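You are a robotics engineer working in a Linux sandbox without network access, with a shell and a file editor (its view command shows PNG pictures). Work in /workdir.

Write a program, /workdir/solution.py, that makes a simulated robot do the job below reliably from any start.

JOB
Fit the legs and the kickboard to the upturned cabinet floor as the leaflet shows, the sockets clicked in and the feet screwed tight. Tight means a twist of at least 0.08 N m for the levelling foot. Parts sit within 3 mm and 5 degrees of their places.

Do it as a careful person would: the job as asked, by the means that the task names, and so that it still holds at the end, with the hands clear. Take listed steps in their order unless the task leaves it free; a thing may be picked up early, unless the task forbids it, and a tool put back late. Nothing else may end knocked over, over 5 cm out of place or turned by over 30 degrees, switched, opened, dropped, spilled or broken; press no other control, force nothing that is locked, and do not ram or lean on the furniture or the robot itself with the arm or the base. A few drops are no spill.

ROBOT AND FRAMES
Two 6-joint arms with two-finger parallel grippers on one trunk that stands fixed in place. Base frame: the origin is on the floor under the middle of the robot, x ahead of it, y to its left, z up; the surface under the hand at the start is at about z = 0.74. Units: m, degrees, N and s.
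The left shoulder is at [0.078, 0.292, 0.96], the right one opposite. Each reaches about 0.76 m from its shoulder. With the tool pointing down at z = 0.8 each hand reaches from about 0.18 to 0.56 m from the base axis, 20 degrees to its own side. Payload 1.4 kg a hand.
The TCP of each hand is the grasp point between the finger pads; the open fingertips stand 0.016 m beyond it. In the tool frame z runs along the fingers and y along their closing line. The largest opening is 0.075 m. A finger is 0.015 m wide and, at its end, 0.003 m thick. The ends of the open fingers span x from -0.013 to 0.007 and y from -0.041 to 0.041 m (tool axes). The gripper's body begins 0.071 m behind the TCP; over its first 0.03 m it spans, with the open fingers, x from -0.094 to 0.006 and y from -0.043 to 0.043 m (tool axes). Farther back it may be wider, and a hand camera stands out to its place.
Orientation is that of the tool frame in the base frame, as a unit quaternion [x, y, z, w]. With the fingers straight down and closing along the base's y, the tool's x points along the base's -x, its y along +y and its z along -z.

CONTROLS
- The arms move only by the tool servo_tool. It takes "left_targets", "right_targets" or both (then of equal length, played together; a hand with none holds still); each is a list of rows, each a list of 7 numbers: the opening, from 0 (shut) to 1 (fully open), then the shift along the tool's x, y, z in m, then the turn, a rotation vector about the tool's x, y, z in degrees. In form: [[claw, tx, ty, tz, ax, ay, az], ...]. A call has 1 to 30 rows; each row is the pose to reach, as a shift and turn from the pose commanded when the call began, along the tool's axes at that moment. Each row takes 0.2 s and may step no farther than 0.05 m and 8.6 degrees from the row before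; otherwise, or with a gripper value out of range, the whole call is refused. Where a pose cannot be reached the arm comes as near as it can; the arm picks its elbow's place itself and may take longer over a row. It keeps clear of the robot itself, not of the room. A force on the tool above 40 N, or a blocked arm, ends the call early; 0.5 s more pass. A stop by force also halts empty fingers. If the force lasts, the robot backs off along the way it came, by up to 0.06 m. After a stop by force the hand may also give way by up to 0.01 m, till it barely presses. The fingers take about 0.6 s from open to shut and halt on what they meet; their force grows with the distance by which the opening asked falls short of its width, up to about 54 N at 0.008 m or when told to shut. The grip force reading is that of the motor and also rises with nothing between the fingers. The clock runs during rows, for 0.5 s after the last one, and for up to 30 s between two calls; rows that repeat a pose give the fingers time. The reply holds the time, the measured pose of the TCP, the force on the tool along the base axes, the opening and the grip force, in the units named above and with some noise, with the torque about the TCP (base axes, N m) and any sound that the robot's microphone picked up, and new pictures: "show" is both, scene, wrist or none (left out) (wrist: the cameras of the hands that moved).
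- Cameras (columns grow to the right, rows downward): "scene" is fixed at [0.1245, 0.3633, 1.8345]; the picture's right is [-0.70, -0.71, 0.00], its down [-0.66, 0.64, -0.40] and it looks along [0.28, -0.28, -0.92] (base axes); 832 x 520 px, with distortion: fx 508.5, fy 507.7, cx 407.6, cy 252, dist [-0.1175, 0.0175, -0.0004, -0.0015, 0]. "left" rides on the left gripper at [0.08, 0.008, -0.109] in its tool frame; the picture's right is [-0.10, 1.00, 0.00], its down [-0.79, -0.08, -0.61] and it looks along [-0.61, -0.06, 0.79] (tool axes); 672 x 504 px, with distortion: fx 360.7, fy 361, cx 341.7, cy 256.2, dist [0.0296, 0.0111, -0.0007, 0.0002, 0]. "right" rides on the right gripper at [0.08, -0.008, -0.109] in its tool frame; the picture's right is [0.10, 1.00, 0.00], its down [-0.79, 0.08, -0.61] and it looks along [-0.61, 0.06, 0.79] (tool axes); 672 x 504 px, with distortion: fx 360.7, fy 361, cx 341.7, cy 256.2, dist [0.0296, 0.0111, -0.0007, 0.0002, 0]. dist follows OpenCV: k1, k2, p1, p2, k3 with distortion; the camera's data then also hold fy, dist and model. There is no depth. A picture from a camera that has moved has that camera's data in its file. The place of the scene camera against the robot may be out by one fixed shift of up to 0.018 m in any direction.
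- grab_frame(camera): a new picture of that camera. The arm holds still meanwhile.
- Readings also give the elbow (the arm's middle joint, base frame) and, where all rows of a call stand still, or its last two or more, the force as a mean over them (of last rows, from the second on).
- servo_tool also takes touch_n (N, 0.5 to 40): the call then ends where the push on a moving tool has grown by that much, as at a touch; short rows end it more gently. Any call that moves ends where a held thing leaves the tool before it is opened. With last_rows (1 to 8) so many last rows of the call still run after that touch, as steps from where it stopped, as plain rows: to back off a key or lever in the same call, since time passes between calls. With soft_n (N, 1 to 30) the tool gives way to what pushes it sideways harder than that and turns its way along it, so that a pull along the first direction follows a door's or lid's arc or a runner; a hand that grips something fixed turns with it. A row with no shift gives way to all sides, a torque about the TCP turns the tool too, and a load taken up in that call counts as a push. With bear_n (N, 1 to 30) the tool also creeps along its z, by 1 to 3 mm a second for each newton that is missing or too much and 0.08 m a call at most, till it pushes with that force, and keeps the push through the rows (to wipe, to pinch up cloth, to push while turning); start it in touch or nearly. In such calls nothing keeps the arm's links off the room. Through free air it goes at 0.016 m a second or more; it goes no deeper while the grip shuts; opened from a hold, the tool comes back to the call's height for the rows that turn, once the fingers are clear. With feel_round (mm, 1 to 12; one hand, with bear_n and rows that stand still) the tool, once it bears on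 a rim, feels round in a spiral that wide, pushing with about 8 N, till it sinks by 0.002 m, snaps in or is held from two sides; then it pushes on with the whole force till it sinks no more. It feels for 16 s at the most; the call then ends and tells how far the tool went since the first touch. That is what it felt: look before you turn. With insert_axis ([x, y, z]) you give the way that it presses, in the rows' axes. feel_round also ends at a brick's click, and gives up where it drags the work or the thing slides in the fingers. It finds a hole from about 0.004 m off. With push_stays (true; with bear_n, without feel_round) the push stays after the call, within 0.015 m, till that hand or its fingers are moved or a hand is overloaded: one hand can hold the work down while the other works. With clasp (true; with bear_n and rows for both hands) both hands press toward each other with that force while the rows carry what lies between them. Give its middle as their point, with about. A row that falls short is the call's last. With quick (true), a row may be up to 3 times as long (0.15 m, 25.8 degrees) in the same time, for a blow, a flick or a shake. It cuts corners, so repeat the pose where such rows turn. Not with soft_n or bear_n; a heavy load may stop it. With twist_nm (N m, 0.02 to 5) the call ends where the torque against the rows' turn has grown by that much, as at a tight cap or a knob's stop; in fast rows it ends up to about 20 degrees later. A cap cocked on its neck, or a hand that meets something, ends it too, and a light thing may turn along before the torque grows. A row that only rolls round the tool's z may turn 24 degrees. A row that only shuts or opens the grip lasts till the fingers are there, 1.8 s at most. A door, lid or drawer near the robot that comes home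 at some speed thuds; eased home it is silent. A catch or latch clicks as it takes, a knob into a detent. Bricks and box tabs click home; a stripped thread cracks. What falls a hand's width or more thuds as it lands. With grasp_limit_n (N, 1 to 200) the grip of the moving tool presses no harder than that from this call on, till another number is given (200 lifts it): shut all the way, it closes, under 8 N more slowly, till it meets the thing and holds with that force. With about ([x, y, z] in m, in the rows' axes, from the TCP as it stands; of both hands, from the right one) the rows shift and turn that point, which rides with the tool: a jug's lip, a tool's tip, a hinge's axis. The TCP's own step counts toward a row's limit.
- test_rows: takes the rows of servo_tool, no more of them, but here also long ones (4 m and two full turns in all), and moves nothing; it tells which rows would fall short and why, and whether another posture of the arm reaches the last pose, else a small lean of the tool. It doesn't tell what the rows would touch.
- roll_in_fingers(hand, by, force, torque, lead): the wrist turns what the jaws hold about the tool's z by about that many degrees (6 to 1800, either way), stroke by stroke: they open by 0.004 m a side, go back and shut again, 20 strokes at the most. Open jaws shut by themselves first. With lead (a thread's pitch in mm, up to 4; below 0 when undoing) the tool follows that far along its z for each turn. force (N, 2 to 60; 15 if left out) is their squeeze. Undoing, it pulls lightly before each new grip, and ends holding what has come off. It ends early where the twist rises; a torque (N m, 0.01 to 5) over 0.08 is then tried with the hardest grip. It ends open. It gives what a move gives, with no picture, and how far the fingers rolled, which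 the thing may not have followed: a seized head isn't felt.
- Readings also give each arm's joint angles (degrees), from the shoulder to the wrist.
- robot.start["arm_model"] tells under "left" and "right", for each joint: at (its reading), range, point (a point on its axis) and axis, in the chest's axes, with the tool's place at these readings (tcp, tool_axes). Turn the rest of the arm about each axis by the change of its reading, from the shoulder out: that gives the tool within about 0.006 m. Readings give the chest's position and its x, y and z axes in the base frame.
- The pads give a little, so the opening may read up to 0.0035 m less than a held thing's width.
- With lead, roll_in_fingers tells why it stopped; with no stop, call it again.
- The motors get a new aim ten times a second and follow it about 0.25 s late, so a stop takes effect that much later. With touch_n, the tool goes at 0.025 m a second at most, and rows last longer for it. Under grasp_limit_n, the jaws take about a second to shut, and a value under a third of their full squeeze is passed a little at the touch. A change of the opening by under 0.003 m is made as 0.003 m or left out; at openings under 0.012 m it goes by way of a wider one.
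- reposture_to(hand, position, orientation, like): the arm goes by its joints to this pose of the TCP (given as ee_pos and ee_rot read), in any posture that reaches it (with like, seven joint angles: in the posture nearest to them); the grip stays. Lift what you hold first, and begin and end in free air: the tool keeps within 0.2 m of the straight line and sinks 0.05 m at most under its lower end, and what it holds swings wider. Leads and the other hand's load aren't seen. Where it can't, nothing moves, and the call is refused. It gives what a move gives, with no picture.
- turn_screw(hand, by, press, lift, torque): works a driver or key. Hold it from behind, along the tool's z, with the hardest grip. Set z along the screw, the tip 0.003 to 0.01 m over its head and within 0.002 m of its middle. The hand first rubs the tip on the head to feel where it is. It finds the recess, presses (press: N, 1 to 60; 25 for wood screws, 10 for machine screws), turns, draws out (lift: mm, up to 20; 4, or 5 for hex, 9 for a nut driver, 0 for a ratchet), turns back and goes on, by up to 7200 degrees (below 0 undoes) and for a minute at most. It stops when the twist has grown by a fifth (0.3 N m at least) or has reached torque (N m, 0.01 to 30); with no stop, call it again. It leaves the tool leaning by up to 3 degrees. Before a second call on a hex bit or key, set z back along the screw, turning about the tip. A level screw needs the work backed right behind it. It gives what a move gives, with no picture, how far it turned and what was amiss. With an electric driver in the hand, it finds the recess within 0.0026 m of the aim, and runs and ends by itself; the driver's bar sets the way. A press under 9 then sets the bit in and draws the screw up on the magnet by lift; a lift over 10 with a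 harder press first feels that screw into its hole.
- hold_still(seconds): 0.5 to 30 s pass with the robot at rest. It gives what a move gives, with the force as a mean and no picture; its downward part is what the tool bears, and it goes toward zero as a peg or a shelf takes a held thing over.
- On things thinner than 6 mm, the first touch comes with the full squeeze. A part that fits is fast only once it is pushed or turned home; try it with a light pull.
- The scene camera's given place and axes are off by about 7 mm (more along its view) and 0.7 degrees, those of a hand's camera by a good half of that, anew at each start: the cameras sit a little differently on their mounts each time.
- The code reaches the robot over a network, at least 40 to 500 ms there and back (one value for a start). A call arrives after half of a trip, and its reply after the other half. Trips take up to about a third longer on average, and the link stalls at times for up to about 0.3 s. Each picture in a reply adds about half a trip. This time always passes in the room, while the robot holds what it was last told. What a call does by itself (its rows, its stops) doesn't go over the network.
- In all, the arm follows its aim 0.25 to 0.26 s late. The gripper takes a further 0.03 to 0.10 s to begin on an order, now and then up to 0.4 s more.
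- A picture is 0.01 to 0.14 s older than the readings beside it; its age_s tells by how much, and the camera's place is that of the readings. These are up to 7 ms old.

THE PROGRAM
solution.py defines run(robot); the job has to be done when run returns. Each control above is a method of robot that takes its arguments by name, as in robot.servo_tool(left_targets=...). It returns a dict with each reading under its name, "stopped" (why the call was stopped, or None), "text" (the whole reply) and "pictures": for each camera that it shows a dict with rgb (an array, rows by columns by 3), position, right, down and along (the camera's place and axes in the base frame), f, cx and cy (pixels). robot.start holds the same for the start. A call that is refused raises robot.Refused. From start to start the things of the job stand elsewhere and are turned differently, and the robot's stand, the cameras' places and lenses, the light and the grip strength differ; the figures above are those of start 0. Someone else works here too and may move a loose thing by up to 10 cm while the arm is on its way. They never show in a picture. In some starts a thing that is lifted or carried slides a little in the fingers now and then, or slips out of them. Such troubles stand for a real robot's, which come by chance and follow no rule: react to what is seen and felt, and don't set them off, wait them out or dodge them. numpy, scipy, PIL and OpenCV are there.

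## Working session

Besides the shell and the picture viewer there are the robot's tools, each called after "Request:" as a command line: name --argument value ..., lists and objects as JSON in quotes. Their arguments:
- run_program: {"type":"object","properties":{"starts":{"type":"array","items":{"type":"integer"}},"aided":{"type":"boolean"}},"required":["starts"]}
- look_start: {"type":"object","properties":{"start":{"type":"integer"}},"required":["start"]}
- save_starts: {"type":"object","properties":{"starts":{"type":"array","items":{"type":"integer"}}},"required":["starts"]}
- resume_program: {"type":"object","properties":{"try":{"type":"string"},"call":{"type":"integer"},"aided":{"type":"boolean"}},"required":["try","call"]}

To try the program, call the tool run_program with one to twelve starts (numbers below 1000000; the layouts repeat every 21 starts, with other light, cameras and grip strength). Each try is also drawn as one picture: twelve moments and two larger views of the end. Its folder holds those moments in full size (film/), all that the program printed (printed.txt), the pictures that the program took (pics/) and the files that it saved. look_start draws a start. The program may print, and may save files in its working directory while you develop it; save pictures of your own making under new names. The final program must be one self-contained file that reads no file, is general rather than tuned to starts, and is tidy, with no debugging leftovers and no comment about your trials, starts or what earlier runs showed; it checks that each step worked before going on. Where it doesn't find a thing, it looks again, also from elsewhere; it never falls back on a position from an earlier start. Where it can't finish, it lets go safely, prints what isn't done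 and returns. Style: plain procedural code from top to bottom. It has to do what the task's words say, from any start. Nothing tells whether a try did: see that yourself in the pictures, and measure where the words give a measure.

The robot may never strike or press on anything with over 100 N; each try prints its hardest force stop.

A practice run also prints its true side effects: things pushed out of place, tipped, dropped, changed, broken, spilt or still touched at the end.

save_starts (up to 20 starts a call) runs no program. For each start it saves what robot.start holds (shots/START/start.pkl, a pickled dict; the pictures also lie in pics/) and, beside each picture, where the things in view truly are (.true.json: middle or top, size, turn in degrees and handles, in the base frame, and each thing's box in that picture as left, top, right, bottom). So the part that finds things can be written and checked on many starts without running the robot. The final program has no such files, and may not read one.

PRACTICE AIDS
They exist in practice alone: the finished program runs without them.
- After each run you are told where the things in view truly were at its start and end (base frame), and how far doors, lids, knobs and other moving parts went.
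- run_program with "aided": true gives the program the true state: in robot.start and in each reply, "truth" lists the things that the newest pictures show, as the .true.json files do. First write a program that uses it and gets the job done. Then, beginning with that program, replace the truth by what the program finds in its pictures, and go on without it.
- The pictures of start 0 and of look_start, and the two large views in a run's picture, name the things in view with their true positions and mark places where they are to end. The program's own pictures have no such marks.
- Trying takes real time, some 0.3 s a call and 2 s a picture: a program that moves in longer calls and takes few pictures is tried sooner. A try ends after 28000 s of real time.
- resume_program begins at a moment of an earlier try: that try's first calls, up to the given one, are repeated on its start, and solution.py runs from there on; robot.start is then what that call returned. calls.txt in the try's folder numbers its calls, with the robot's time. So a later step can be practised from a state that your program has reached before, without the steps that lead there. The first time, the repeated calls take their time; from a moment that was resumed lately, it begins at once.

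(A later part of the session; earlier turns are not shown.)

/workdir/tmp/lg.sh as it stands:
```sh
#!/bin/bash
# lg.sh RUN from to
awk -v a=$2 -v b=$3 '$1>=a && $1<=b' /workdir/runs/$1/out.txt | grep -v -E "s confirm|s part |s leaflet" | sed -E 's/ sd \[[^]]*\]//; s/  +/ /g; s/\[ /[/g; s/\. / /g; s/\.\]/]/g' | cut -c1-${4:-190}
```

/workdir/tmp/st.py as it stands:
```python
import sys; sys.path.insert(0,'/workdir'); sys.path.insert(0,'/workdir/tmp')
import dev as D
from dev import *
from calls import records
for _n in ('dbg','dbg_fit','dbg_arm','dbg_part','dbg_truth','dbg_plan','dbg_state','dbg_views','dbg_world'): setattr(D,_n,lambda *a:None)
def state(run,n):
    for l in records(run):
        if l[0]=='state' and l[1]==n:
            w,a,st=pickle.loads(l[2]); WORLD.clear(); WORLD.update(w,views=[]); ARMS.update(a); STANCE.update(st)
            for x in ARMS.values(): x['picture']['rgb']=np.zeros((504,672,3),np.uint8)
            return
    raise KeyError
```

```bash
cd /workdir; cat src/p60_planning.py
```

```text
# ---------------------------------------------------------------- planning moves

PAD = np.array([-0.002, 0.0, 0.008])
SIGHT_LINE = np.linspace((0.08, 0.0, -0.13), PAD, 12)
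# Per part: its width in the fingers, how low on it their tips may go, the least height of the
# pads' middle, how much higher the very tips still hold it, and the grip force.
HOLDS = {"socket": (0.046, 0.0185, 0.027, 0.008, 200), "leg": (0.032, 0.05, 0.06, 0.023, 200),
         "clip": (0.042, 0.003, 0.008, 0.003, 22), "foot": (0.053, 0.042, 0.052, 0.009, 200),
         "board": (0.016, 0.093, 0.1, 0.0, 200)}
# Per part: its height over the floor when it is home, how far above that it enters, and how
# far off it may be there.
FITS = {"socket": (-0.010, 0.010, 0.0013), "leg": (0.0057, 0.0223, 0.002),
        "clip": (0.028, 0.073, 0.0013), "foot": (0.0703, 0.030, 0.002),
        "board": (0.0, 0.032, 0.002)}
# Per part: in how many turns it fits, the most that the hand may slant while fitting it, and the
# most strain.
LIMITS = {"socket": (4, 29, 0.2), "leg": (4, 41, 0.34), "clip": (1, 41, 0.34),
          "foot": (12, 41, 0.34), "board": (1, 91, 0.9)}
SIDE_REST = {"socket": 105 * DEG, "leg": 90 * DEG, "foot": 88 * DEG}


def open_width(kind):
    return float(np.clip(HOLDS[kind][0] + 0.02, 0.045, WIDEST))


def grip_choices(kind):
    """Rows of yaw, pitch, shift (mm), whether only the tips hold, and what the choice costs."""
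    if kind == "board":
        return [(yaw, pitch, shift, 0, (shift / 240) ** 2) for yaw, pitch, shift in
                product((0, 180), range(-90, 91, 3), range(-150, 151, 10))]
    yaws = [yaw for yaw in np.arange(0, 360, 7.5) if kind != "clip" or abs(yaw % 180 - 90) < 38]
    pitches = range(-40, 61, 4) if kind == "clip" else range(-135, 136, 5)
    rows = [(yaw, pitch, 0, 0, 0.0) for yaw, pitch in product(yaws, pitches)]
    for shift, cost, least in ((0, 0.06, 0), (8, 0.09, 0), (15, 0.14, 0), (-6, 0.2, 50), (-10, 0.3, 55)):
        rows += [(yaw, pitch, shift, 1, cost) for yaw, pitch in product(yaws, range(least, 76, 3))]
    return rows


def grips_of(kind):
    """Tool poses, in a part's frame, that hold it, and their costs."""
    width, low, middle, spare, _ = HOLDS[kind]
    yaw, pitch, shift, shallow, cost = np.array(grip_choices(kind), float).T
    turns = hand_turn(yaw * DEG, pitch * DEG)
    depth = -(turns @ (np.array([(-0.010, 0, 0.016), (0.007, 0, 0.016)]) - PAD).T)[:, 2].min(1)
    pads = np.c_[MM * shift * np.cos(yaw * DEG), MM * shift * np.sin(yaw * DEG),
                 np.maximum(low + depth, middle) + shallow * spare]
    grips = frame(turns, pads) @ frame(place=-PAD)
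    balls = hand_balls(width + 0.004)
    gap = distance_to({"kind": kind, "pose": np.eye(4)}, apply(grips, balls[:, :3])) - balls[:, 3]
    good = (gap.min(1) > 0) & (gap[:, -len(BODY_BALLS):].min(1) > 0.003)
    return grips[good], cost[good]


GRIPS = {kind: grips_of(kind) for kind in HOLDS}


def home_of(kind, seat, turn=0.0):
    """A part's fitted pose in the floor's frame."""
    place = np.array([0, 0.0985, 0]) if kind == "board" else SEATS[seat]
    return frame(rot_z(turn), place + FITS[kind][0] * UP)


def backed_off(tools, distance):
    """Tool poses drawn back, halfway between straight up and along the fingers."""
    return shifted(tools, distance * unit(UP - tools[..., :3, 2]))


def is_tippy(thing):
    return thing["kind"] in ("leg", "foot", "board", "leaflet") and "seat" not in thing


def strain(hand, tools, opening, things, rise=0.035, slack=0.0, most=np.inf):
    """What it costs the hand to work at each tool pose and over it; infinite where it can't.

    most limits the cost of the posture itself. With a slack of 1, the margins that a plan keeps
    may be used up.
    """
    shape, tools = tools.shape[:-2], tools.reshape(-1, 4, 4)
    things = [dict(thing, tippy=is_tippy(thing)) for thing in things]
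    cost = np.full(len(tools), np.inf)
    keep = np.nonzero(leeway(joints_for(hand, tools)) > (1.5 - 3.5 * slack) * DEG)[0]
    q, above = joints_for(hand, tools[keep]), joints_for(hand, shifted(tools[keep], rise * UP))
    pads, wrist = apply(tools[keep], PAD), chain(hand, q)[1][:, 3:5, :2]
    total = (np.linalg.norm(wrist - pads[:, None, :2], axis=-1).sum(1) + 0.02 * np.abs(q[:, 5])
             + 0.03 * np.maximum(1 - leeway(q) / (10 * DEG), 0)
             + 0.5 * np.maximum(48 * DEG - np.minimum(q, above)[:, 2], 0))
    gap = np.where((leeway(above) > -(1 + 3.5 * slack) * DEG) & (total < most), 1.0, -1.0)
    backed = joints_for(hand, backed_off(tools[keep], 0.025))
    for postures in (q, backed, above, backed - RUN_UP):
        clear = np.nonzero(gap > -0.003 * slack)[0]
        for part in np.array_split(clear, len(clear) // 4000 + 1) if len(clear) else []:
            outer, own = clearance(hand, postures[part], opening, things)
            gap[part] = np.min([gap[part], outer, own / 1.7], 0)
    for board in (thing for thing in things if thing["kind"] == "board"):
        total += 0.3 * (distance_to(board, apply(tools[keep], SIGHT_LINE)).min(-1) < 0.003)
    for failed in WORLD["failed"]:
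        total += 0.08 * ((np.linalg.norm(pads - failed[:3, 3], axis=1) < 0.07)
                         & ((tools[keep, :3, :3] * failed[:3, :3]).sum((1, 2)) > 2.9))
    total += 0.45 * np.maximum(1 - gap / 0.008, 0) ** 2
    cost[keep] = np.where(gap > -0.003 * slack, total, np.inf)
    return cost.reshape(shape)


def turns_of(kind):
    return np.arange(LIMITS[kind][0]) * 2 * np.pi / LIMITS[kind][0]


def seat_costs(hand, thing, seat, grips, slack=0.0):
    """Per turn of the part and grip, the cost of fitting it at a seat."""
    kind = thing["kind"]
    things = [t for t in obstacles(thing) if t.get("seat") != seat or kind in ("leg", "board")]
    upright = grips[:, 2, 2] < -np.cos((LIMITS[kind][1] + 8 * slack) * DEG)
    costs = np.full((LIMITS[kind][0], len(grips)), np.inf)
    tools = (WORLD["floor"]["pose"] @ home_of(kind, seat, turns_of(kind)))[:, None] @ grips[upright]
    costs[:, upright] = strain(hand, tools, open_width(kind), things, FITS[kind][1] + 0.012, slack,
                               LIMITS[kind][2] + 0.25 * slack)
    return costs


def pick_costs(hand, thing, poses, grips, slack=0.0):
    """Per pose of a part and grip, the cost of taking it up or putting it down there."""
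    tools = poses[..., None, :, :] @ grips
    slant = np.abs(tools[..., 2, 1])
    level = slant < np.sin(np.where(poses[..., None, 2, 2] < 0.96, 36, 8 + 12 * slack) * DEG)
    costs = np.full(level.shape, np.inf)
    costs[level] = 0.4 * strain(hand, tools[level], open_width(thing["kind"]), obstacles(thing),
                                slack=slack)
    return costs + 0.4 * slant + 2.5 * np.maximum(STRAIGHT - joints_for(hand, tools)[..., 2], 0)


def takings(thing):
    """The poses in which a part can be taken.

    The board's top may be drawn near in its stand. Where that isn't enough the fingers lean more,
    and the board swings into line with them as it comes out.
    """
    pose = thing["pose"]
    if not any(distance_to(stand, pose[:3, 3]) < 0 for stand in things_of("stand")):
        return pose[None]
    side, low, high = np.sign(pose[0, 1]), frame(place=0.012 * UP), frame(place=0.1 * UP)
    leans = np.clip(6 * DEG - side * np.arcsin(pose[2, 1]), 0, 7 * DEG) * np.array([0, 0.5, 1])
    poses = pose @ low @ frame(rot_x(side * leans)) @ inverse(low)
    swung_out = poses[-1] @ high @ frame(rot_x(side * np.arange(12, 21, 2) * DEG)) @ inverse(high)
    return np.concatenate([poses, swung_out]) if WORLD["slack"] else poses


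def skew_of(thing, poses):
    """By how much the fingers meet a part too far askew if they take it as in these poses."""
    return np.maximum(np.arccos(np.minimum(poses[..., :3, 2] @ thing["pose"][:3, 2], 1)) - 10 * DEG, 0)


def taking_costs(hand, thing, grips):
    """Per way of taking a part and grip, the cost; fingers that are askew have to take its middle."""
    poses = takings(thing)
    skew = skew_of(thing, poses)[:, None]
    costs = pick_costs(hand, thing, poses, grips, WORLD["slack"]) + 1.2 * skew
    return np.where((skew > 0) & (np.abs(apply(grips, PAD)[:, 0]) > 0.011), np.inf, costs)


def picks_of(thing):
    """Per hand and grip, the cost of taking a part from where it is."""
    grips, costs = GRIPS[thing["kind"]]
    return {hand: taking_costs(hand, thing, grips).min(0) + costs for hand in HANDS}


def fits_of(thing, seat):
    """Per hand and grip, the cost of fitting a part at a seat."""
    grips, costs = GRIPS[thing["kind"]]
    firm = costs < 0.1
    fits = {hand: np.full(len(grips), np.inf) for hand in HANDS}
    for hand in HANDS:
        fits[hand][firm] = (seat_costs(hand, thing, seat, grips[firm], WORLD["slack"] / 2).min(0)
                            + 7 * costs[firm])
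    return fits


def is_fallen(thing):
    return tilt_of(thing["pose"]) > 20 * DEG


def board_rests(board):
    """Poses in which the board can stand free on the table, the roomiest first."""
    poses = frame(rot_z(np.arange(0, 360, 15) * DEG)[:, None], level_grid(*AREA, 0.04).reshape(-1, 3))
    poses = poses.reshape(-1, 4, 4)
    ends = apply(poses, [(-0.17, 0, 0), (0.17, 0, 0)])[..., :2]
    poses = poses[(ends @ WORLD["ground"][:, :2].T + WORLD["ground"][:, 2]).max((1, 2)) < 0.01]
    spine = apply(poses, box(np.linspace(-0.17, 0.17, 12), [0], (0.01, 0.06)))
    gap = np.min([distance_to(t, spine).min(1) - 0.02 * (t["kind"] in COUNTS)
                  for t in obstacles(board) + [TRUNK]], 0)
    order = np.argsort(-np.minimum(gap, 0.08) + WORLD["random"].uniform(0, 0.02, len(gap)))
    return poses[order[gap[order] > 0.025][:500]]


def rest_poses(thing):
    """Poses in which a part can be put down: the small ones on the cabinet floor's free middle."""
    kind, pose = thing["kind"], thing["pose"]
    if kind == "board":
        return board_rests(thing)
    spots = apply(WORLD["floor"]["pose"], box((-0.035, 0.035), (-0.075, -0.025, 0.025, 0.075), [0]))
    for other in obstacles(thing, WORLD["floor"]):
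        spots = spots[distance_to(other, spots + 0.02 * UP) > 0.045]
    tilts = [np.eye(3)]
    if is_fallen(thing) and kind in SIDE_REST:
        tilts.append(rot_x(SIDE_REST[kind]) @ rot_z(np.arctan2(pose[2, 0], pose[2, 1])))
    poses = np.array([resting(kind, rot_z(yaw * DEG) @ tilt)
                      for tilt in tilts for yaw in range(0, 360, 15)])
    poses = shifted(poses, -middle_of({"kind": kind, "pose": poses}) * (1, 1, 0))
    return shifted(poses, spots[:, None]).reshape(-1, 4, 4)


def some_of(costs, count):
    """Indices of some cheap choices, not all alike."""
    order = np.argsort(costs + WORLD["random"].uniform(0, 0.06, len(costs)))[:count]
    return order[np.isfinite(costs[order])]


def staged_plan(thing, picks, fits):
    """The first move of the cheapest way to a seat that puts the part down on the way."""
    poses, (grips, costs) = rest_poses(thing), GRIPS[thing["kind"]]
    level = (np.abs((thing["pose"] @ grips)[:, 2, 1]) < np.sin(4 * DEG)) & (costs == 0)
    chosen = {hand: np.unique(np.concatenate([some_of(picks[hand], 60), some_of(fits[hand], 90),
                                              np.nonzero(level & is_fallen(thing))[0]]))
              for hand in HANDS}
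    rests = {hand: pick_costs(hand, thing, poses, grips[chosen[hand]], WORLD["slack"] / 2)
             for hand in HANDS}
    to_go = np.full(len(poses), np.inf)
    for _ in range(3):
        onward = {hand: np.minimum(fits[hand][chosen[hand]], 0.3 + (rests[hand] + to_go[:, None])
                                   .min(0, initial=np.inf)) + costs[chosen[hand]] for hand in HANDS}
        to_go = np.min([(rests[hand] + onward[hand]).min(1, initial=np.inf) for hand in HANDS], 0)
    plan, least = None, np.inf
    for hand in HANDS:
        total = picks[hand][chosen[hand]] + rests[hand] + to_go[:, None]
        if total.min(initial=np.inf) < least:
            least, (pose, grip) = total.min(), peak(-total)
            plan = {"hand": hand, "thing": thing, "seat": None, "pose": poses[pose],
                    "grip": grips[chosen[hand][grip]]}
    return plan


def plan_move(things, seats):
    """The next move: share the parts out to the seats, and serve the farthest seat first."""
    picks = [picks_of(thing) for thing in things]
    fits = [fits_of(things[0], seat) for seat in seats]
    direct = np.array([[[pick[hand] + fit[hand] for hand in HANDS] for fit in fits] for pick in picks])
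    staged = np.array([[0.7 + min(min(pick[hand].min() for hand in HANDS), 5)] for pick in picks])
    table = np.minimum(direct.min((2, 3)), staged)
    ahead = apply(WORLD["floor"]["pose"], SEATS[seats])[:, 0]
    for i, j in sorted(zip(*linear_sum_assignment(table)), key=lambda pair: -ahead[pair[1]]):
        plan = staged_plan(things[i], picks[i], fits[j]) if staged[i, 0] <= table[i, j] < 5 else None
        if plan:
            return plan
        if np.isfinite(direct[i, j].min()):
            side, grip = peak(-direct[i, j])
            return {"hand": HANDS[side], "thing": things[i], "seat": seats[j],
                    "grip": GRIPS[things[i]["kind"]][0][grip]}
    return None


def loose_parts(*but):
    return [t for t in obstacles(*but) if t["kind"] in COUNTS and "seat" not in t]


def aside_plan(thing):
    """A move that puts a part out of the way."""
    return staged_plan(thing, picks_of(thing), fits_of(thing, 2))


def clearing_plan(things, seats):
    """A move that takes away what keeps the hands from these parts."""
    everything = WORLD["things"]
    middles = np.array([middle_of(thing) for thing in things])
    for blocker in sorted(loose_parts(*things), key=lambda t: distance_to(t, middles).min())[:4]:
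        WORLD["things"] = obstacles(blocker)
        freed = plan_move(things, seats)
        WORLD["things"] = everything
        plan = freed and aside_plan(blocker)
        if plan:
            return plan
    return None


def next_move(kind, seats):
    """The next move toward fitting parts of a kind; a part that lies on a seat goes first."""
    homes = WORLD["floor"]["pose"] @ np.array([home_of(kind, seat) for seat in seats])
    points = apply(np.vstack([homes, over(homes, FITS[kind][1])]), SKINS[kind])
    blockers = [t for t in loose_parts() if distance_to(t, points).min() < 0.004]
    things = blockers[:1] or [t for t in loose_parts() if t["kind"] == kind]
    if not things:
        raise RuntimeError("a %s isn't to be found" % kind)
    for WORLD["slack"] in (0.0, 0.5, 1.0):
        if things[0]["kind"] == kind:
            plan = plan_move(things, seats) or clearing_plan(things, seats)
        else:
            plan = aside_plan(things[0])
        if plan:
            return plan
    raise RuntimeError("no hand can take a %s to its place" % kind)


batch 033 (aided 4,5,6,8,10,11,13,14,15,16,17,20): 8 ok; 11 failed; 15,17,20 died in survey (OOM with 12 parallel? 4 GB sandbox)
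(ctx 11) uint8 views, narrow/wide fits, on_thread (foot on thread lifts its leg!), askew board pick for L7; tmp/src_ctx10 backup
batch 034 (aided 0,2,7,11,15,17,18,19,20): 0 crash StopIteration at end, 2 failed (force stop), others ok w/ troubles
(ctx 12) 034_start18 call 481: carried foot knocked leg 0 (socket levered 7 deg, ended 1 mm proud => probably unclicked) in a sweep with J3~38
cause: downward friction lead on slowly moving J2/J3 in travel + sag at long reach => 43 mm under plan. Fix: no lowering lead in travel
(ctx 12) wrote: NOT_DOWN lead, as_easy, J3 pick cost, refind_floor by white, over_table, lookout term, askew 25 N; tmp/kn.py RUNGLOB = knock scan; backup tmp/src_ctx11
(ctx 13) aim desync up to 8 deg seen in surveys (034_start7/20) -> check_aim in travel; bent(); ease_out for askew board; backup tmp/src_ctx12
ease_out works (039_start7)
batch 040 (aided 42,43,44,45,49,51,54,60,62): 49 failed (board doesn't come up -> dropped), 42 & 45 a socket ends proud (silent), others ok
```

```bash
cd /workdir; cat src/p30_arm.py src/p45_clearance.py
```

```text
# ---------------------------------------------------------------- arm geometry

SHOULDER = {hand: np.array([0.06, 0.3 * SIDE[hand], 0.9599]) for hand in HANDS}
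LOWEST = np.array([-100, -50, 24, -84, 6, -114]) * DEG
HIGHEST = np.array([125, 114, 168, 84, 174, 114]) * DEG
MIDWAY = np.array([20, 30, 90, 40, 90, 0]) * DEG
DOWN = np.diag([-1.0, 1.0, -1.0])
# Carries poses as an arm reads them to where they are; the robot doesn't stand quite level.
STANCE = {hand: np.eye(4) for hand in HANDS}


def chain(hand, q):
    """Tool pose, joint places and joint axes; q may hold many postures."""
    side, q = SIDE[hand], np.asarray(q)
    base = STANCE[hand][:3, :3] @ rot_z(-side * q[..., 0])
    upper = base @ rot_y(q[..., 1])
    fore = upper @ rot_y(q[..., 2] - np.pi / 2)
    wrist = fore @ rot_y(q[..., 3])
    swung = wrist @ rot_z(side * (q[..., 4] - np.pi / 2))
    rolled = swung @ rot_x(-side * q[..., 5])
    links = [0 * base[..., 0], 0.02 * base[..., 0], 0.264 * upper[..., 2],
             fore @ (0.245, 0, 0.06), 0.074 * wrist[..., 0], 0 * base[..., 0]]
    places = apply(STANCE[hand], SHOULDER[hand]) + np.cumsum(np.stack(links, -2), -2)
    axes = np.stack([-side * base[..., 2], base[..., 1], base[..., 1], base[..., 1],
                     side * wrist[..., 2], -side * swung[..., 0]], -2)
    tool = frame(rolled @ rot_y(np.pi / 2), places[..., 5, :] + rolled @ (0.1663, 0, -0.044))
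    return tool, places, axes


def tool_at(hand, q):
    return chain(hand, q)[0]


def jacobian(hand, q, point=None):
    tool, places, axes = chain(hand, q)
    return np.vstack([np.cross(axes, (tool[:3, 3] if point is None else point) - places).T, axes.T])


def joints_for(hand, tool):
    """The posture for each tool pose; the elbow comes out straight where it is too far."""
    tool = inverse(STANCE[hand]) @ tool
    side, turn = SIDE[hand], tool[..., :3, :3]
    centre = tool[..., :3, 3] - turn @ (0.044, 0, 0.1663) - SHOULDER[hand]
    bearing = np.arctan2(centre[..., 1], centre[..., 0])
    local = rot_z(-bearing) @ turn
    dip = wrap(np.arctan2(-local[..., 2, 2], local[..., 0, 2]) - np.pi / 2) + np.pi / 2
    swing = np.arcsin(np.clip(local[..., 1, 2], -1, 1))
    rest = rot_z(-swing) @ rot_y(-dip) @ local
    roll = np.arctan2(rest[..., 2, 1], rest[..., 1, 1])
    out = np.hypot(centre[..., 0], centre[..., 1]) - 0.02 - 0.074 * np.cos(dip)
    up = centre[..., 2] + 0.074 * np.sin(dip)
    upper, fore = 0.264, np.hypot(0.245, 0.06)
    bend = np.arccos(np.clip((out ** 2 + up ** 2 - upper ** 2 - fore ** 2) / (2 * upper * fore),
                             -1, 1))
    lift = np.arctan2(out, up) - np.arctan2(fore * np.sin(bend), upper + fore * np.cos(bend))
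    elbow = bend + np.arctan2(0.06, 0.245)
    return np.stack([-side * bearing, lift, elbow, dip - lift - elbow + np.pi / 2,
                     np.pi / 2 + side * swing, -side * roll], -1)


def leeway(q):
    """The angle that is left to the nearest joint limit."""
    return np.minimum(q - LOWEST, HIGHEST - q).min(-1)


def bent(q, least):
    """The posture with the elbow bent at least so far, and the tool about where it was."""
    return q + np.maximum(least - q[..., 2:3], 0) * np.array([0, -0.49, 1, -0.51, 0, 0])


def bearing_of(hand, point):
    away = point - SHOULDER[hand]
    return np.arctan2(away[..., 1], away[..., 0])


def hand_turn(yaw, pitch, lean=0.0):
    """Fingers down, pitched away from the camera's side, then turned about the vertical."""
    return rot_z(yaw) @ rot_y(-np.asarray(pitch)) @ rot_x(lean) @ DOWN


def weight_torques(hand, q):
    tool, places, axes = chain(hand, q)
    middles = (places[..., 1:4, :] + places[..., 2:5, :]) / 2
    masses = [(1.47, middles[..., 0, :], 2), (0.98, middles[..., 1, :], 3),
              (0.47, middles[..., 2, :], 4), (1.0, places[..., 5, :] + 0.07 * tool[..., :3, 2], 6)]
    return sum((np.cross(point[..., None, :] - places, -9.8 * mass * UP) * axes).sum(-1)
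               * (np.arange(6) < carriers) for mass, point, carriers in masses)


# An arm's errors: joint offsets, the camera's seat, sag per N m, joint gains, and its stance.
ERRORS = np.r_[np.zeros(12), np.array([0, 0.02, 0.12, 0.4, 0.15, 0]) * DEG, np.zeros(11)]
ERROR_SPREAD = np.r_[np.full(6, 1.6 * DEG), spread(3, 0.6),
                     np.array([0.01, 0.03, 0.1, 0.3, 0.5, 0.01]) * DEG, np.full(6, 0.003),
                     0.002, 0.002, 0.004, 0.6 * DEG, 0.9 * DEG]
PLAY = np.array([0.15, 0.02, 0.0, 0.09, 0.13, 0.07]) * DEG


def joint_error(hand, q, way, errors):
    """True minus read joint angles; way tells to which side each motor pulls."""
    return (errors[:6] + errors[12:18] * weight_torques(hand, q) + errors[18:24] * (q - MIDWAY)
            - PLAY * way)


def stance_of(hand, errors):
    return moved(frame(place=SHOULDER[hand]), np.r_[errors[24:], 0]) @ frame(place=-SHOULDER[hand])


# ---------------------------------------------------------------- keeping clear

# What each thing takes up, in mm: middle, half sizes, and whether it is round about z.
BULK = {
    "socket": [((0, 0, 8), (29, 29, 8), False), ((0, 0, 27), (23, 23, 11), True)],
    "leg": [((0, 0, 47.5), (16, 16, 47.5), True)],
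    "foot": [((0, 0, 15), (10, 10, 15), True), ((0, 0, 39), (17, 17, 9), True),
             ((0, 0, 56), (27, 27, 8), True)],
    "clip": [((0, 0, 8), (21, 21, 8), True), ((0, 29, 8), (10, 10, 8), False)],
    "floor": [((0, 0, -8), (170, 120, 8), False)],
    "board": [((0, 0, 57.5), (170, 8, 57.5), False), ((-115, -12, 38), (15, 5, 16), False),
              ((115, -12, 38), (15, 5, 16), False)],
    "stand": [((0, 0, 15), (69, 30, 15), False)],
    "block": [((0, 0, 21), (78, 78, 21), False)],
    "leaflet": [((0, 0, z + 19), (215, 97 - 0.36 * z, 19), False) for z in range(0, 265, 38)],
    "trunk": [((40, 0, 800), (146, 456, 58), False), ((-20, 0, 1300), (75, 75, 500), True)],
    "shoulders": [((60, y, 900), (72, 72, 120), True) for y in (-300, 300)],
}
TRUNK = {"kind": "trunk", "pose": np.eye(4)}


def finger_balls():
    balls = []
    for z, far, radius in ((14, -10, 2), (7, -13, 2), (0, -18, 2.5), (-8, -25, 3.5), (-17, -33, 5),
                           (-28, -42, 7), (-42, -55, 10), (-58, -85, 11)):
        for x in np.linspace(7 - radius, far + radius, int(-far / (6 + radius)) + 2):
            balls.append((x, radius, z, radius))
    return np.array(balls) * MM


FINGER_BALLS = finger_balls()
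BODY_BALLS = MM * np.array(
    [(x, y, -82, 14) for x in (-80, -56, -32, -8) for y in (-32, -11, 11, 32)]
    + [(-44, 0, -120, 34), (-44, 0, -160, 38), (15, 0, -125, 8), (35, 0, -122, 8),
       (55, 0, -119, 8)]
    + [(x, y, z, radius) for x, z, radius in ((78, -118, 12), (88, -137, 18)) for y in (-6, 6)])


def skin(kind):
    """Points on a thing's surface."""
    points = []
    for middle, half, round_ in BULK[kind]:
        if round_:
            points.append(middle + prism(circle(half[0], 12), -half[2], half[2]))
            points.append(middle + layers((circle(half[0], 12), 0)))
        else:
            points.append(np.add(middle, box(*(np.linspace(-h, h, int(h / 12) + 2) for h in half))))
    return np.vstack(points) * MM


SKINS = {kind: skin(kind) for kind in ("socket", "leg", "foot", "clip", "board")}


def distance_to(thing, points):
    back, shape = inverse(thing["pose"]) / MM, np.shape(points)[:-1]
    local = (back[:3, :3] @ np.reshape(points, (-1, 3)).T + back[:3, 3:]).astype(np.float32)
    nearest = np.inf
    for middle, half, round_ in BULK[thing["kind"]]:
        x, y, z = (np.abs(row - at) for row, at in zip(local, middle))
        out = [np.sqrt(x * x + y * y) - half[0]] if round_ else [x - half[0], y - half[1]]
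        out.append(z - half[2])
        nearest = np.minimum(nearest, np.sqrt(sum(np.maximum(way, 0) ** 2 for way in out))
                             + np.minimum(np.maximum.reduce(out), 0))
    return nearest.reshape(shape) * MM


def hand_balls(opening):
    finger = FINGER_BALLS + (0, opening / 2, 0, 0)
    return np.vstack([finger, finger * (1, -1, 1, 1), BODY_BALLS])


def arm_balls(hand, q):
    """Middles and radii of balls that cover the arm's links."""
    places = chain(hand, q)[1]
    spots = [(1, 0.5, 0.045), (1, 1.0, 0.06), (2, 0.25, 0.05), (2, 0.5, 0.04), (2, 0.75, 0.04),
             (2, 1.0, 0.045), (3, 0.6, 0.05)]
    middles = [places[..., j, :] * (1 - part) + places[..., j + 1, :] * part for j, part, _ in spots]
    return np.stack(middles, -2), np.array([radius for _, _, radius in spots])


def gaps(middles, radii, things, table=True):
    """The least distance of each row of balls from the things; far ones aren't measured.

    A thing marked as tippy has a margin round it, and beyond that its distance counts by half.
    """
    gap = (middles[..., 2] - radii).min(-1) - TABLE if table else np.ones(middles.shape[:-2])
    centres = (middles[:, 0] + middles[:, -1]) / 2
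    size = np.sqrt(((middles - centres[:, None]) ** 2 @ np.ones(3)).max(-1)) + radii.max()
    for thing in things:
        margin, care = (0.005, 2) if thing.get("tippy") else (0, 1)
        near = distance_to(thing, centres) - size - margin < np.clip(gap * care, 0, 0.06)
        if near.any():
            apart = (distance_to(thing, middles[near]) - radii).min(-1) - margin
            gap[near] = np.min([gap[near], apart, apart / care], 0)
    return gap


def obstacles(*but):
    held = [arm["held"]["thing"] for arm in ARMS.values() if arm["held"]]
    return [t for t in WORLD["things"] if not any(t is other for other in list(but) + held)]


def drawn(*but):
    """The things that show in pictures, and aren't held."""
    return obstacles(*but) + [TRUNK]


def other_hand(hand):
    return HANDS[hand == "left"]


def clearance(hand, postures, opening, things, load=np.zeros((0, 4))):
    """For each posture, how clear the arm is of the things, and of the robot by its readings."""
    balls, things = np.vstack([hand_balls(opening), load]), things + [TRUNK]
    gap = np.minimum(gaps(apply(tool_at(hand, postures), balls[:, :3]), balls[:, 3], things),
                     gaps(*arm_balls(hand, postures), things))
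    postures = as_read(hand, postures)
    own, sizes = arm_balls(hand, postures)
    middles = apply(tool_at(hand, postures), balls[:, :3])
    body = [{"kind": kind, "pose": STANCE[hand]} for kind in ("trunk", "shoulders")]
    upper = np.sqrt((middles - own[:, :1]) ** 2 @ np.ones(3)) - balls[:, 3] - 0.055
    return gap, np.min([gaps(middles, balls[:, 3], body, False) - 0.004, upper.min(-1),
                        gaps(own, sizes, body[:1], False)], 0)


def load_balls(hand):
    """Points that cover what the hand holds, as balls."""
    held = ARMS[hand]["held"]
    points = apply(held["grip"], SKINS[held["thing"]["kind"]]) if held else np.zeros((0, 3))
    return np.c_[points, np.zeros(len(points))]


def rough_balls(hand, q):
    """A few balls that cover the whole arm."""
    balls = MM * np.array([(-10, 0, -10, 50), (-44, 0, -75, 75), (-44, 0, -150, 45),
                           (30, 0, -120, 20), (80, 0, -114, 25)])
    return np.vstack([np.column_stack(arm_balls(hand, q)),
                      np.c_[apply(tool_at(hand, q), balls[:, :3]), balls[:, 3]]])


def room(hand, postures):
    """For each posture, how clear the arm and its load are of the things and the robot."""
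    postures, opening = np.atleast_2d(postures), ARMS[hand]["opening"]
    held = ARMS[other_hand(hand)]["held"]
    loads = [dict(held["thing"], pose=part_now(other_hand(hand)))] if held else []
    gap = np.minimum(*clearance(hand, postures, opening, obstacles() + loads, load_balls(hand)))
    balls = np.vstack([hand_balls(opening), load_balls(hand)])
    own, sizes = arm_balls(hand, postures)
    middles = np.concatenate([apply(tool_at(hand, postures), balls[:, :3]), own], -2)
    for *middle, radius in rough_balls(other_hand(hand), posture(other_hand(hand))):
        apart = np.linalg.norm(middles - middle, axis=-1) - np.r_[balls[:, 3], sizes] - radius
        gap = np.minimum(gap, apart.min(-1) - 0.01)
    return gap


def way_room(hand, postures):
    """What room a way has to spare; near its ends it needs no more than they have."""
    path = filled(postures)
    gap = room(hand, path)
    places = tool_at(hand, path)[:, :3, 3]
    wanted, needed = 0.03, 0.012
    for end in (0, -1):
        apart = np.linalg.norm(places - places[end], axis=1) + 0.1 * np.abs(path - path[end]).max(1)
        wanted = np.minimum(wanted, gap[end] - 0.003 + 0.25 * apart)
        needed = np.minimum(needed, gap[end] - 0.006 + 0.06 * apart)
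    return (gap - wanted).min() if (gap > needed).all() else -np.inf


def as_easy(q, start, give):
    """Whether a posture keeps off the limits and a straight elbow, or is about as near as start."""
    return (leeway(q) > min(leeway(start), 0) - give * DEG
            and q[2] > min(start[2], STRAIGHT) - (2 + 2 * give) * DEG)


def lifted(hand, q, height):
    """The posture that has the hand and its load above that height, tipped as little as it can."""
    tool, _, axes = chain(hand, q)
    balls = np.vstack([hand_balls(ARMS[hand]["opening"]), load_balls(hand)])
    outward = np.cross(axes[1], UP)
    for tip, back in sorted(product(range(0, 50, 4), range(0, 30, 2)), key=lambda c: c[0] + 3 * c[1]):
        pose = moved(tool, np.r_[-0.01 * back * outward, -tip * DEG * axes[1]])
        rise = height - (apply(pose, balls[:, :3])[:, 2] - balls[:, 3]).min()
        if rise <= 0 and not tip and not back:
            return q
        higher = joints_for(hand, shifted(pose, max(rise, 0) * UP))
        if as_easy(higher, q, 0):
            return higher
    return q


def way_out(hand, q, height):
    """The clearest way from a posture up to a height: at once, or drawn back first."""
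    tool = tool_at(hand, q)
    inward = unit((SHOULDER[hand] - tool[:3, 3]) * (1, 1, 0))
    shifts = np.array([0 * UP, 0.03 * UP, -0.05 * tool[:3, 2], 0.03 * unit(UP + inward)])
    best, most = [q], -np.inf
    for back in joints_for(hand, shifted(tool, shifts)):
        if most < 0 and as_easy(back, q, 2):
            way = [q, back, lifted(hand, back, height)]
            best, most = max((best, most), (way, way_room(hand, way)), key=lambda pair: pair[1])
    return best


def ways_to(hand, goal):
    """Ways worth trying: over all that may stand on the table, unless the goal is near."""
    start, ends = posture(hand), []
    if np.abs(step_between(*tool_at(hand, np.array([start, goal]))) / spread(120, 25)).max() < 1:
        yield [start, goal]
    for height in (0.87, 0.9, 0.93, 0.97, 1.02):
        first, last = way_out(hand, start, height), way_out(hand, goal, height)[::-1]
        ends.append((first, last))
        yield first + last
        yield first + [lifted(hand, (first[-1] + last[0]) / 2, height)] + last
    for first, last in ends * 14:
        between = np.array([first[-1], last[0]]) + WORLD["random"].normal(0, 18 * DEG, (2, 6))
        yield first + list(np.clip(between, LOWEST, HIGHEST)) + last


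def plan_way(hand, goal):
    """Postures that lead to the goal, raised as far as the things on the way need it."""
    best, most = None, -np.inf
    for tried, way in enumerate(ways_to(hand, goal)):
        spare = way_room(hand, way)
        if spare > most:
            best, most = way, spare
        if most > -0.0004 * tried:
            break
    return best


def unhindered(hand, reply):
    if reply["stopped"]:
        raise RuntimeError("the %s arm was stopped: %s" % (hand, reply["stopped"]))
    return reply


def travel(hand, goal, pace=0.9, **options):
    """Go to a posture by a clear way, the slower the less room it has."""
    check_aim(hand)
    way = plan_way(hand, goal)
    if way is None:
        raise RuntimeError("the %s arm has no clear way" % hand)
    path = filled(way)
    paces = np.clip(room(hand, path) / 0.065, 0.2, pace)
    return unhindered(hand, follow(hand, paced(hand, path, paces), lead=NOT_DOWN, **options))


def park(hand):
    goal = np.array([-35, -25, 75, 60, 90, 0]) * DEG
    if np.abs(posture(hand) - goal).max() > 6 * DEG:
        travel(hand, goal)
```

```bash
cd /workdir/tmp; export OMP_NUM_THREADS=1 OPENBLAS_NUM_THREADS=1; cat f7.py; python3 f7.py 040_start49:678 040_start49:684 040_start49:686 040_start49:690; ls /workdir/runs/040_start49 | head
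```

```text
from st import *
ims=[]
for a in sys.argv[1:]:
    run,n=a.split(':')
    for l in records(run):
        if l[0]=='fit' and l[2]=='floor' and l[1]==int(n):
            v=full_view('runs/'+run,l[3][0]); ch=l[6]['pose']@inverse(l[4][0]['pose']); placed=[{'kind':t['kind'],'pose':ch@t['pose']} for t in l[4]]
            pts,nr,c=visible_edges(v,placed,l[5],2,3.0); miss,st=find_steps(v,pts,nr,c,2); U=project(v,pts)
            im=(255*np.clip(colours_of(v)*.85,0,1)**.7).astype(np.uint8)
            ok=(np.abs(miss)<.9)&(st/.012-.3>.3)
            for u,o in zip(U,ok): cv2.circle(im,(int(u[0]*16),int(u[1]*16)),16,(0,255,0) if o else (255,0,0),-1,cv2.LINE_AA,4)
            im=np.ascontiguousarray(im[::-1,::-1]); cv2.putText(im,a[4:],(5,25),0,.8,(255,255,0),2); ims.append(im); break
while len(ims)%2: ims.append(ims[0]*0)
cv2.imwrite('/workdir/tmp/a.png',np.vstack([np.hstack(ims[i:i+2]) for i in range(0,len(ims),2)])[...,::-1])
calls.txt
film
film.png
fits
log.pkl
out.txt
pics
printed.txt
solution.pyTraceback (most recent call last):
  File "/workdir/tmp/f7.py", line 14, in <module>
    cv2.imwrite('/workdir/tmp/a.png',np.vstack([np.hstack(ims[i:i+2]) for i in range(0,len(ims),2)])[...,::-1])
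                                     ~~~~~~~~~^^^^^^^^^^^^^^^^^^^^^^^^^^^^^^^^^^^^^^^^^^^^^^^^^^^^^^
    return _nx.concatenate(arrs, 0, dtype=dtype, casting=casting)
           ~~~~~~~~~~~~~~~^^^^^^^^^^^^^^^^^^^^^^^^^^^^^^^^^^^^^^^
ValueError: need at least one array to concatenate
```

View /workdir/runs/040_start49/film.png

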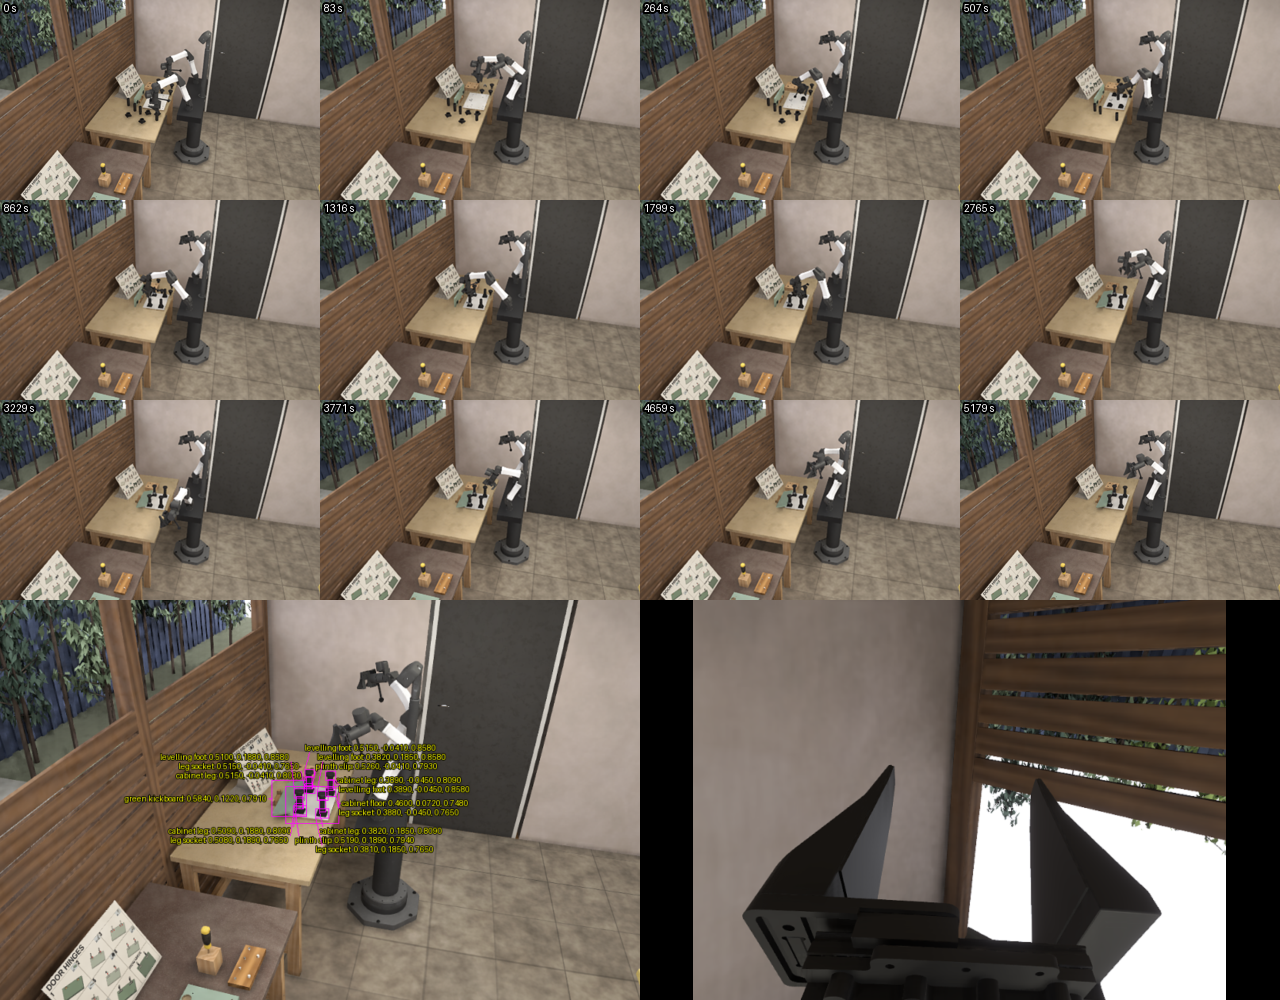

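```bash
cd /workdir/tmp; export OMP_NUM_THREADS=1 OPENBLAS_NUM_THREADS=1; cat calls.py | head -40; bash lg.sh 040_start45 655 682 200; python3 calls.py 040_start45 668 678 | cut -c1-420
```

```text
import sys,pickle,numpy as np
np.set_printoptions(suppress=True,linewidth=250,precision=3)
def records(run):
    f=open(f'/workdir/runs/{run}/log.pkl','rb')
    while True:
        try: yield pickle.load(f)
        except EOFError: return
if __name__=='__main__':
    a,b=int(sys.argv[2]),int(sys.argv[3])
    for l in records(sys.argv[1]):
        if l[0]=='call' and a<=l[1]<=b:
            k,r=l[3],l[4]; h='left' if 'left_targets' in k else 'right'
            print(l[1],l[2],h,len(k.get(h+'_targets',[])),{x:y for x,y in k.items() if 'targets' not in x},r.get('clock'),r.get(h+'_ee_pos'),r.get(h+'_joint angles'),r.get(h+'_wrist_force'),r.get(h+'_opening'),r.get(h+'_grasp_force'))
            if len(sys.argv)>4:
                for t in r.get('truth',[]):
                    if sys.argv[4] in t['name']: print('     ',t['centre'],t['foot_top_z'],t['yaw'],t['tilt'])
655 1754s turned l tcp [349.7 195.1 894.2] err [-0.8 1 -2.9 0.2 0.2 0.8] lag [0.5 -1.5 0.9 -1.6 -1.1 -1.3] F [5.4 -1.6 1.8] T [0.05, 0.08, 0.12] o 52.6 10
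658 1763s fit m foot 0.93 137 d [0.4 -0.1 -0.1 -0.6 0.7 -4.5] at [350.5 192.6 832.2] 36.8 0.9
658 1763s foot height 5.86
658 1763s truth foot [0.356, 0.194, 0.862] [0.829, 0.894] yaw -83 tilt 1
659 1765s shut l tcp [349.8 191 895.2] lag [-0.2 -0.8 0.1 -0.6 0.5 0.3] F [3.2 -1.1 0.1] T [0.01, 0.08, -0.02] o 53.2 6.5
661 1772s turned l tcp [350.7 196 893.6] err [0.2 1.2 -1.6 0.1 -0 0.7] lag [0.6 -1.4 0.8 -1.2 -1.2 -1.1] F [5.4 -1.6 1.4] T [0.04, 0.05, 0.1] o 52.8 15.7
664 1781s fit m foot 0.93 141 d [-0.5 0 0.4 -0.5 0.9 -4.3] at [350 192.6 830.8] 32.5 1.0
664 1781s foot height 4.5
664 1781s truth foot [0.356, 0.194, 0.86] [0.828, 0.893] yaw 122 tilt 1
665 1783s shut l tcp [350.8 190.5 892.9] lag [-0.2 -0.8 0.2 -0.6 0.4 0.4] F [3.5 -1 -0.2] T [-0.02, 0.09, -0.03] o 53.2 12.9
667 1791s turned l tcp [350.2 196.8 891.6] err [-0.6 2.2 -1.9 0.1 0.4 1.7] lag [0.9 -1.6 1.1 -1.7 -0.9 -1.9] F [6.2 -1.1 1.4] T [-0.01, 0.15, 0.23] o 53 12.7
670 1800s fit m foot 0.96 145 d [0 0.1 -0 -0.4 1 -2.2] at [350 192.7 829.1] 30.3 1.1
670 1800s foot height 2.75
670 1800s truth foot [0.356, 0.194, 0.858] [0.826, 0.891] yaw -30 tilt 1
671 1802s shut l tcp [350.1 191.2 891.7] lag [-0.2 -0.8 0.1 -0.6 0.4 0.3] F [3.6 -1.4 0.3] T [-0.03, 0.08, 0.01] o 53.4 11
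673 1806s ! servo_tool {'stopped': 'stopped in row 13 (left hand): the held thing left the tool; the commanded pose is now the measured one', 'stopped in row 13 (left hand)': 'the held thing left the 
673 1812s turned l tcp [350.9 212.8 897.8] err [0.6 18.2 5.7 4.2 -1 2.5] lag [0 0 0 0 0 0] F [0.2 1.4 0.7] T [-0.14, -0.04, 0.01] o 17.5 1.1
675 1815s twist l tcp [353.5 216.3 900.5] err [0 0.4 0.7 -0.1 -0.2 0.5] lag [0.5 -1.2 0.7 -1.2 -0.5 -1 ] F [6.1 -1.2 1.7] T [0.07, 0.11, 0.1] o 0 41.2
679 1825s fit m foot 0.91 130 d [-1.3 -4.9 3 2.3 1 -0.1] at [348.8 187.9 830.4] 30.2 2.5
679 1825s foot height 4.06
679 1825s truth foot [0.355, 0.188, 0.859] [0.825, 0.894] yaw -30 tilt 3
680 1827s shut l tcp [349.5 184.8 889.3] lag [-0.2 -0.8 0.2 -0.5 0.7 0.4] F [1.7 -0.1 0.1] T [0.11, 0.07, -0.02] o 53.4 13.1
682 1831s ! servo_tool {'stopped': 'stopped in row 12 (left hand): the torque grew by the amount asked; the commanded pose is now the measured one', 'stopped in row 12 (left hand)': 'the torque grew b
682 1835s turned l tcp [349.4 190.7 888.9] err [-0.9 -4 -1.5 -1.6 -0.2 20.5] lag [0 0 0 0 0 0] F [-0.5 0.3 -0.9] T [0.03, 0.0, -0.03] o 53.2 12.2
668 servo_tool left 4 {} 1792.7 [0.3558, 0.1879, 0.891] [27.7, 14.4, 0.0, 108.7, 55.9, 88.8, -71.4] [6.3, -2.0, 0.4] 0.075 0.0
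669 servo_tool left 16 {} 1796.5 [0.3544, 0.1937, 0.8934] [19.2, 20.3, 0.0, 100.3, 58.5, 89.6, 3.2] [-7.7, 1.9, -0.8] 0.075 0.0
670 servo_tool left 14 {'show': 'wrist'} 1799.9 [0.3547, 0.1904, 0.893] [12.7, 14.2, 0.0, 108.8, 56.2, 89.7, 69.8] [6.3, -2.4, 0.0] 0.075 0.1
671 servo_tool left 6 {'grasp_limit_n': 15} 1801.8 [0.3547, 0.1901, 0.8928] [12.7, 14.2, 0.0, 108.8, 56.1, 89.7, 69.9] [3.9, -2.3, -0.2] 0.0534 11.0
672 servo_tool left 16 {'twist_nm': 0.15} 1806.0 [0.3458, 0.1933, 0.8921] [20.4, 20.5, 0.0, 100.6, 59.8, 89.2, -2.7] [-5.1, 3.9, 0.5] 0.0532 13.3
673 servo_tool left 15 {'twist_nm': 0.15} 1811.6 [0.356, 0.2092, 0.898] [26.6, 13.8, 0.0, 108.6, 57.9, 93.4, -69.9] [0.2, 1.4, 0.7] 0.0175 1.1
674 servo_tool left 6 {'grasp_limit_n': 200} 1813.3 [0.3571, 0.212, 0.8997] [26.6, 13.7, 0.0, 108.5, 58.2, 94.5, -69.9] [-0.4, 2.3, 0.8] 0.0 41.8
675 servo_tool left 4 {} 1814.7 [0.3587, 0.2111, 0.9007] [26.8, 13.0, 0.0, 109.3, 57.6, 94.6, -73.5] [6.2, -1.1, 2.0] 0.0 41.2
676 servo_tool left 2 {} 1815.7 [0.3586, 0.2113, 0.9006] [26.8, 13.0, 0.0, 109.3, 57.6, 94.6, -73.4] [3.9, 0.5, 1.1] 0.0 41.5
677 servo_tool left 4 {} 1817.7 [0.3581, 0.2092, 0.8999] [26.8, 13.0, 0.0, 109.3, 57.4, 93.8, -73.4] [1.6, -0.2, 0.3] 0.075 0.0
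678 servo_tool left 16 {} 1821.5 [0.3546, 0.1881, 0.8912] [19.5, 20.6, 0.0, 100.4, 57.8, 88.3, 3.4] [-4.3, 1.5, -0.2] 0.075 0.1
```

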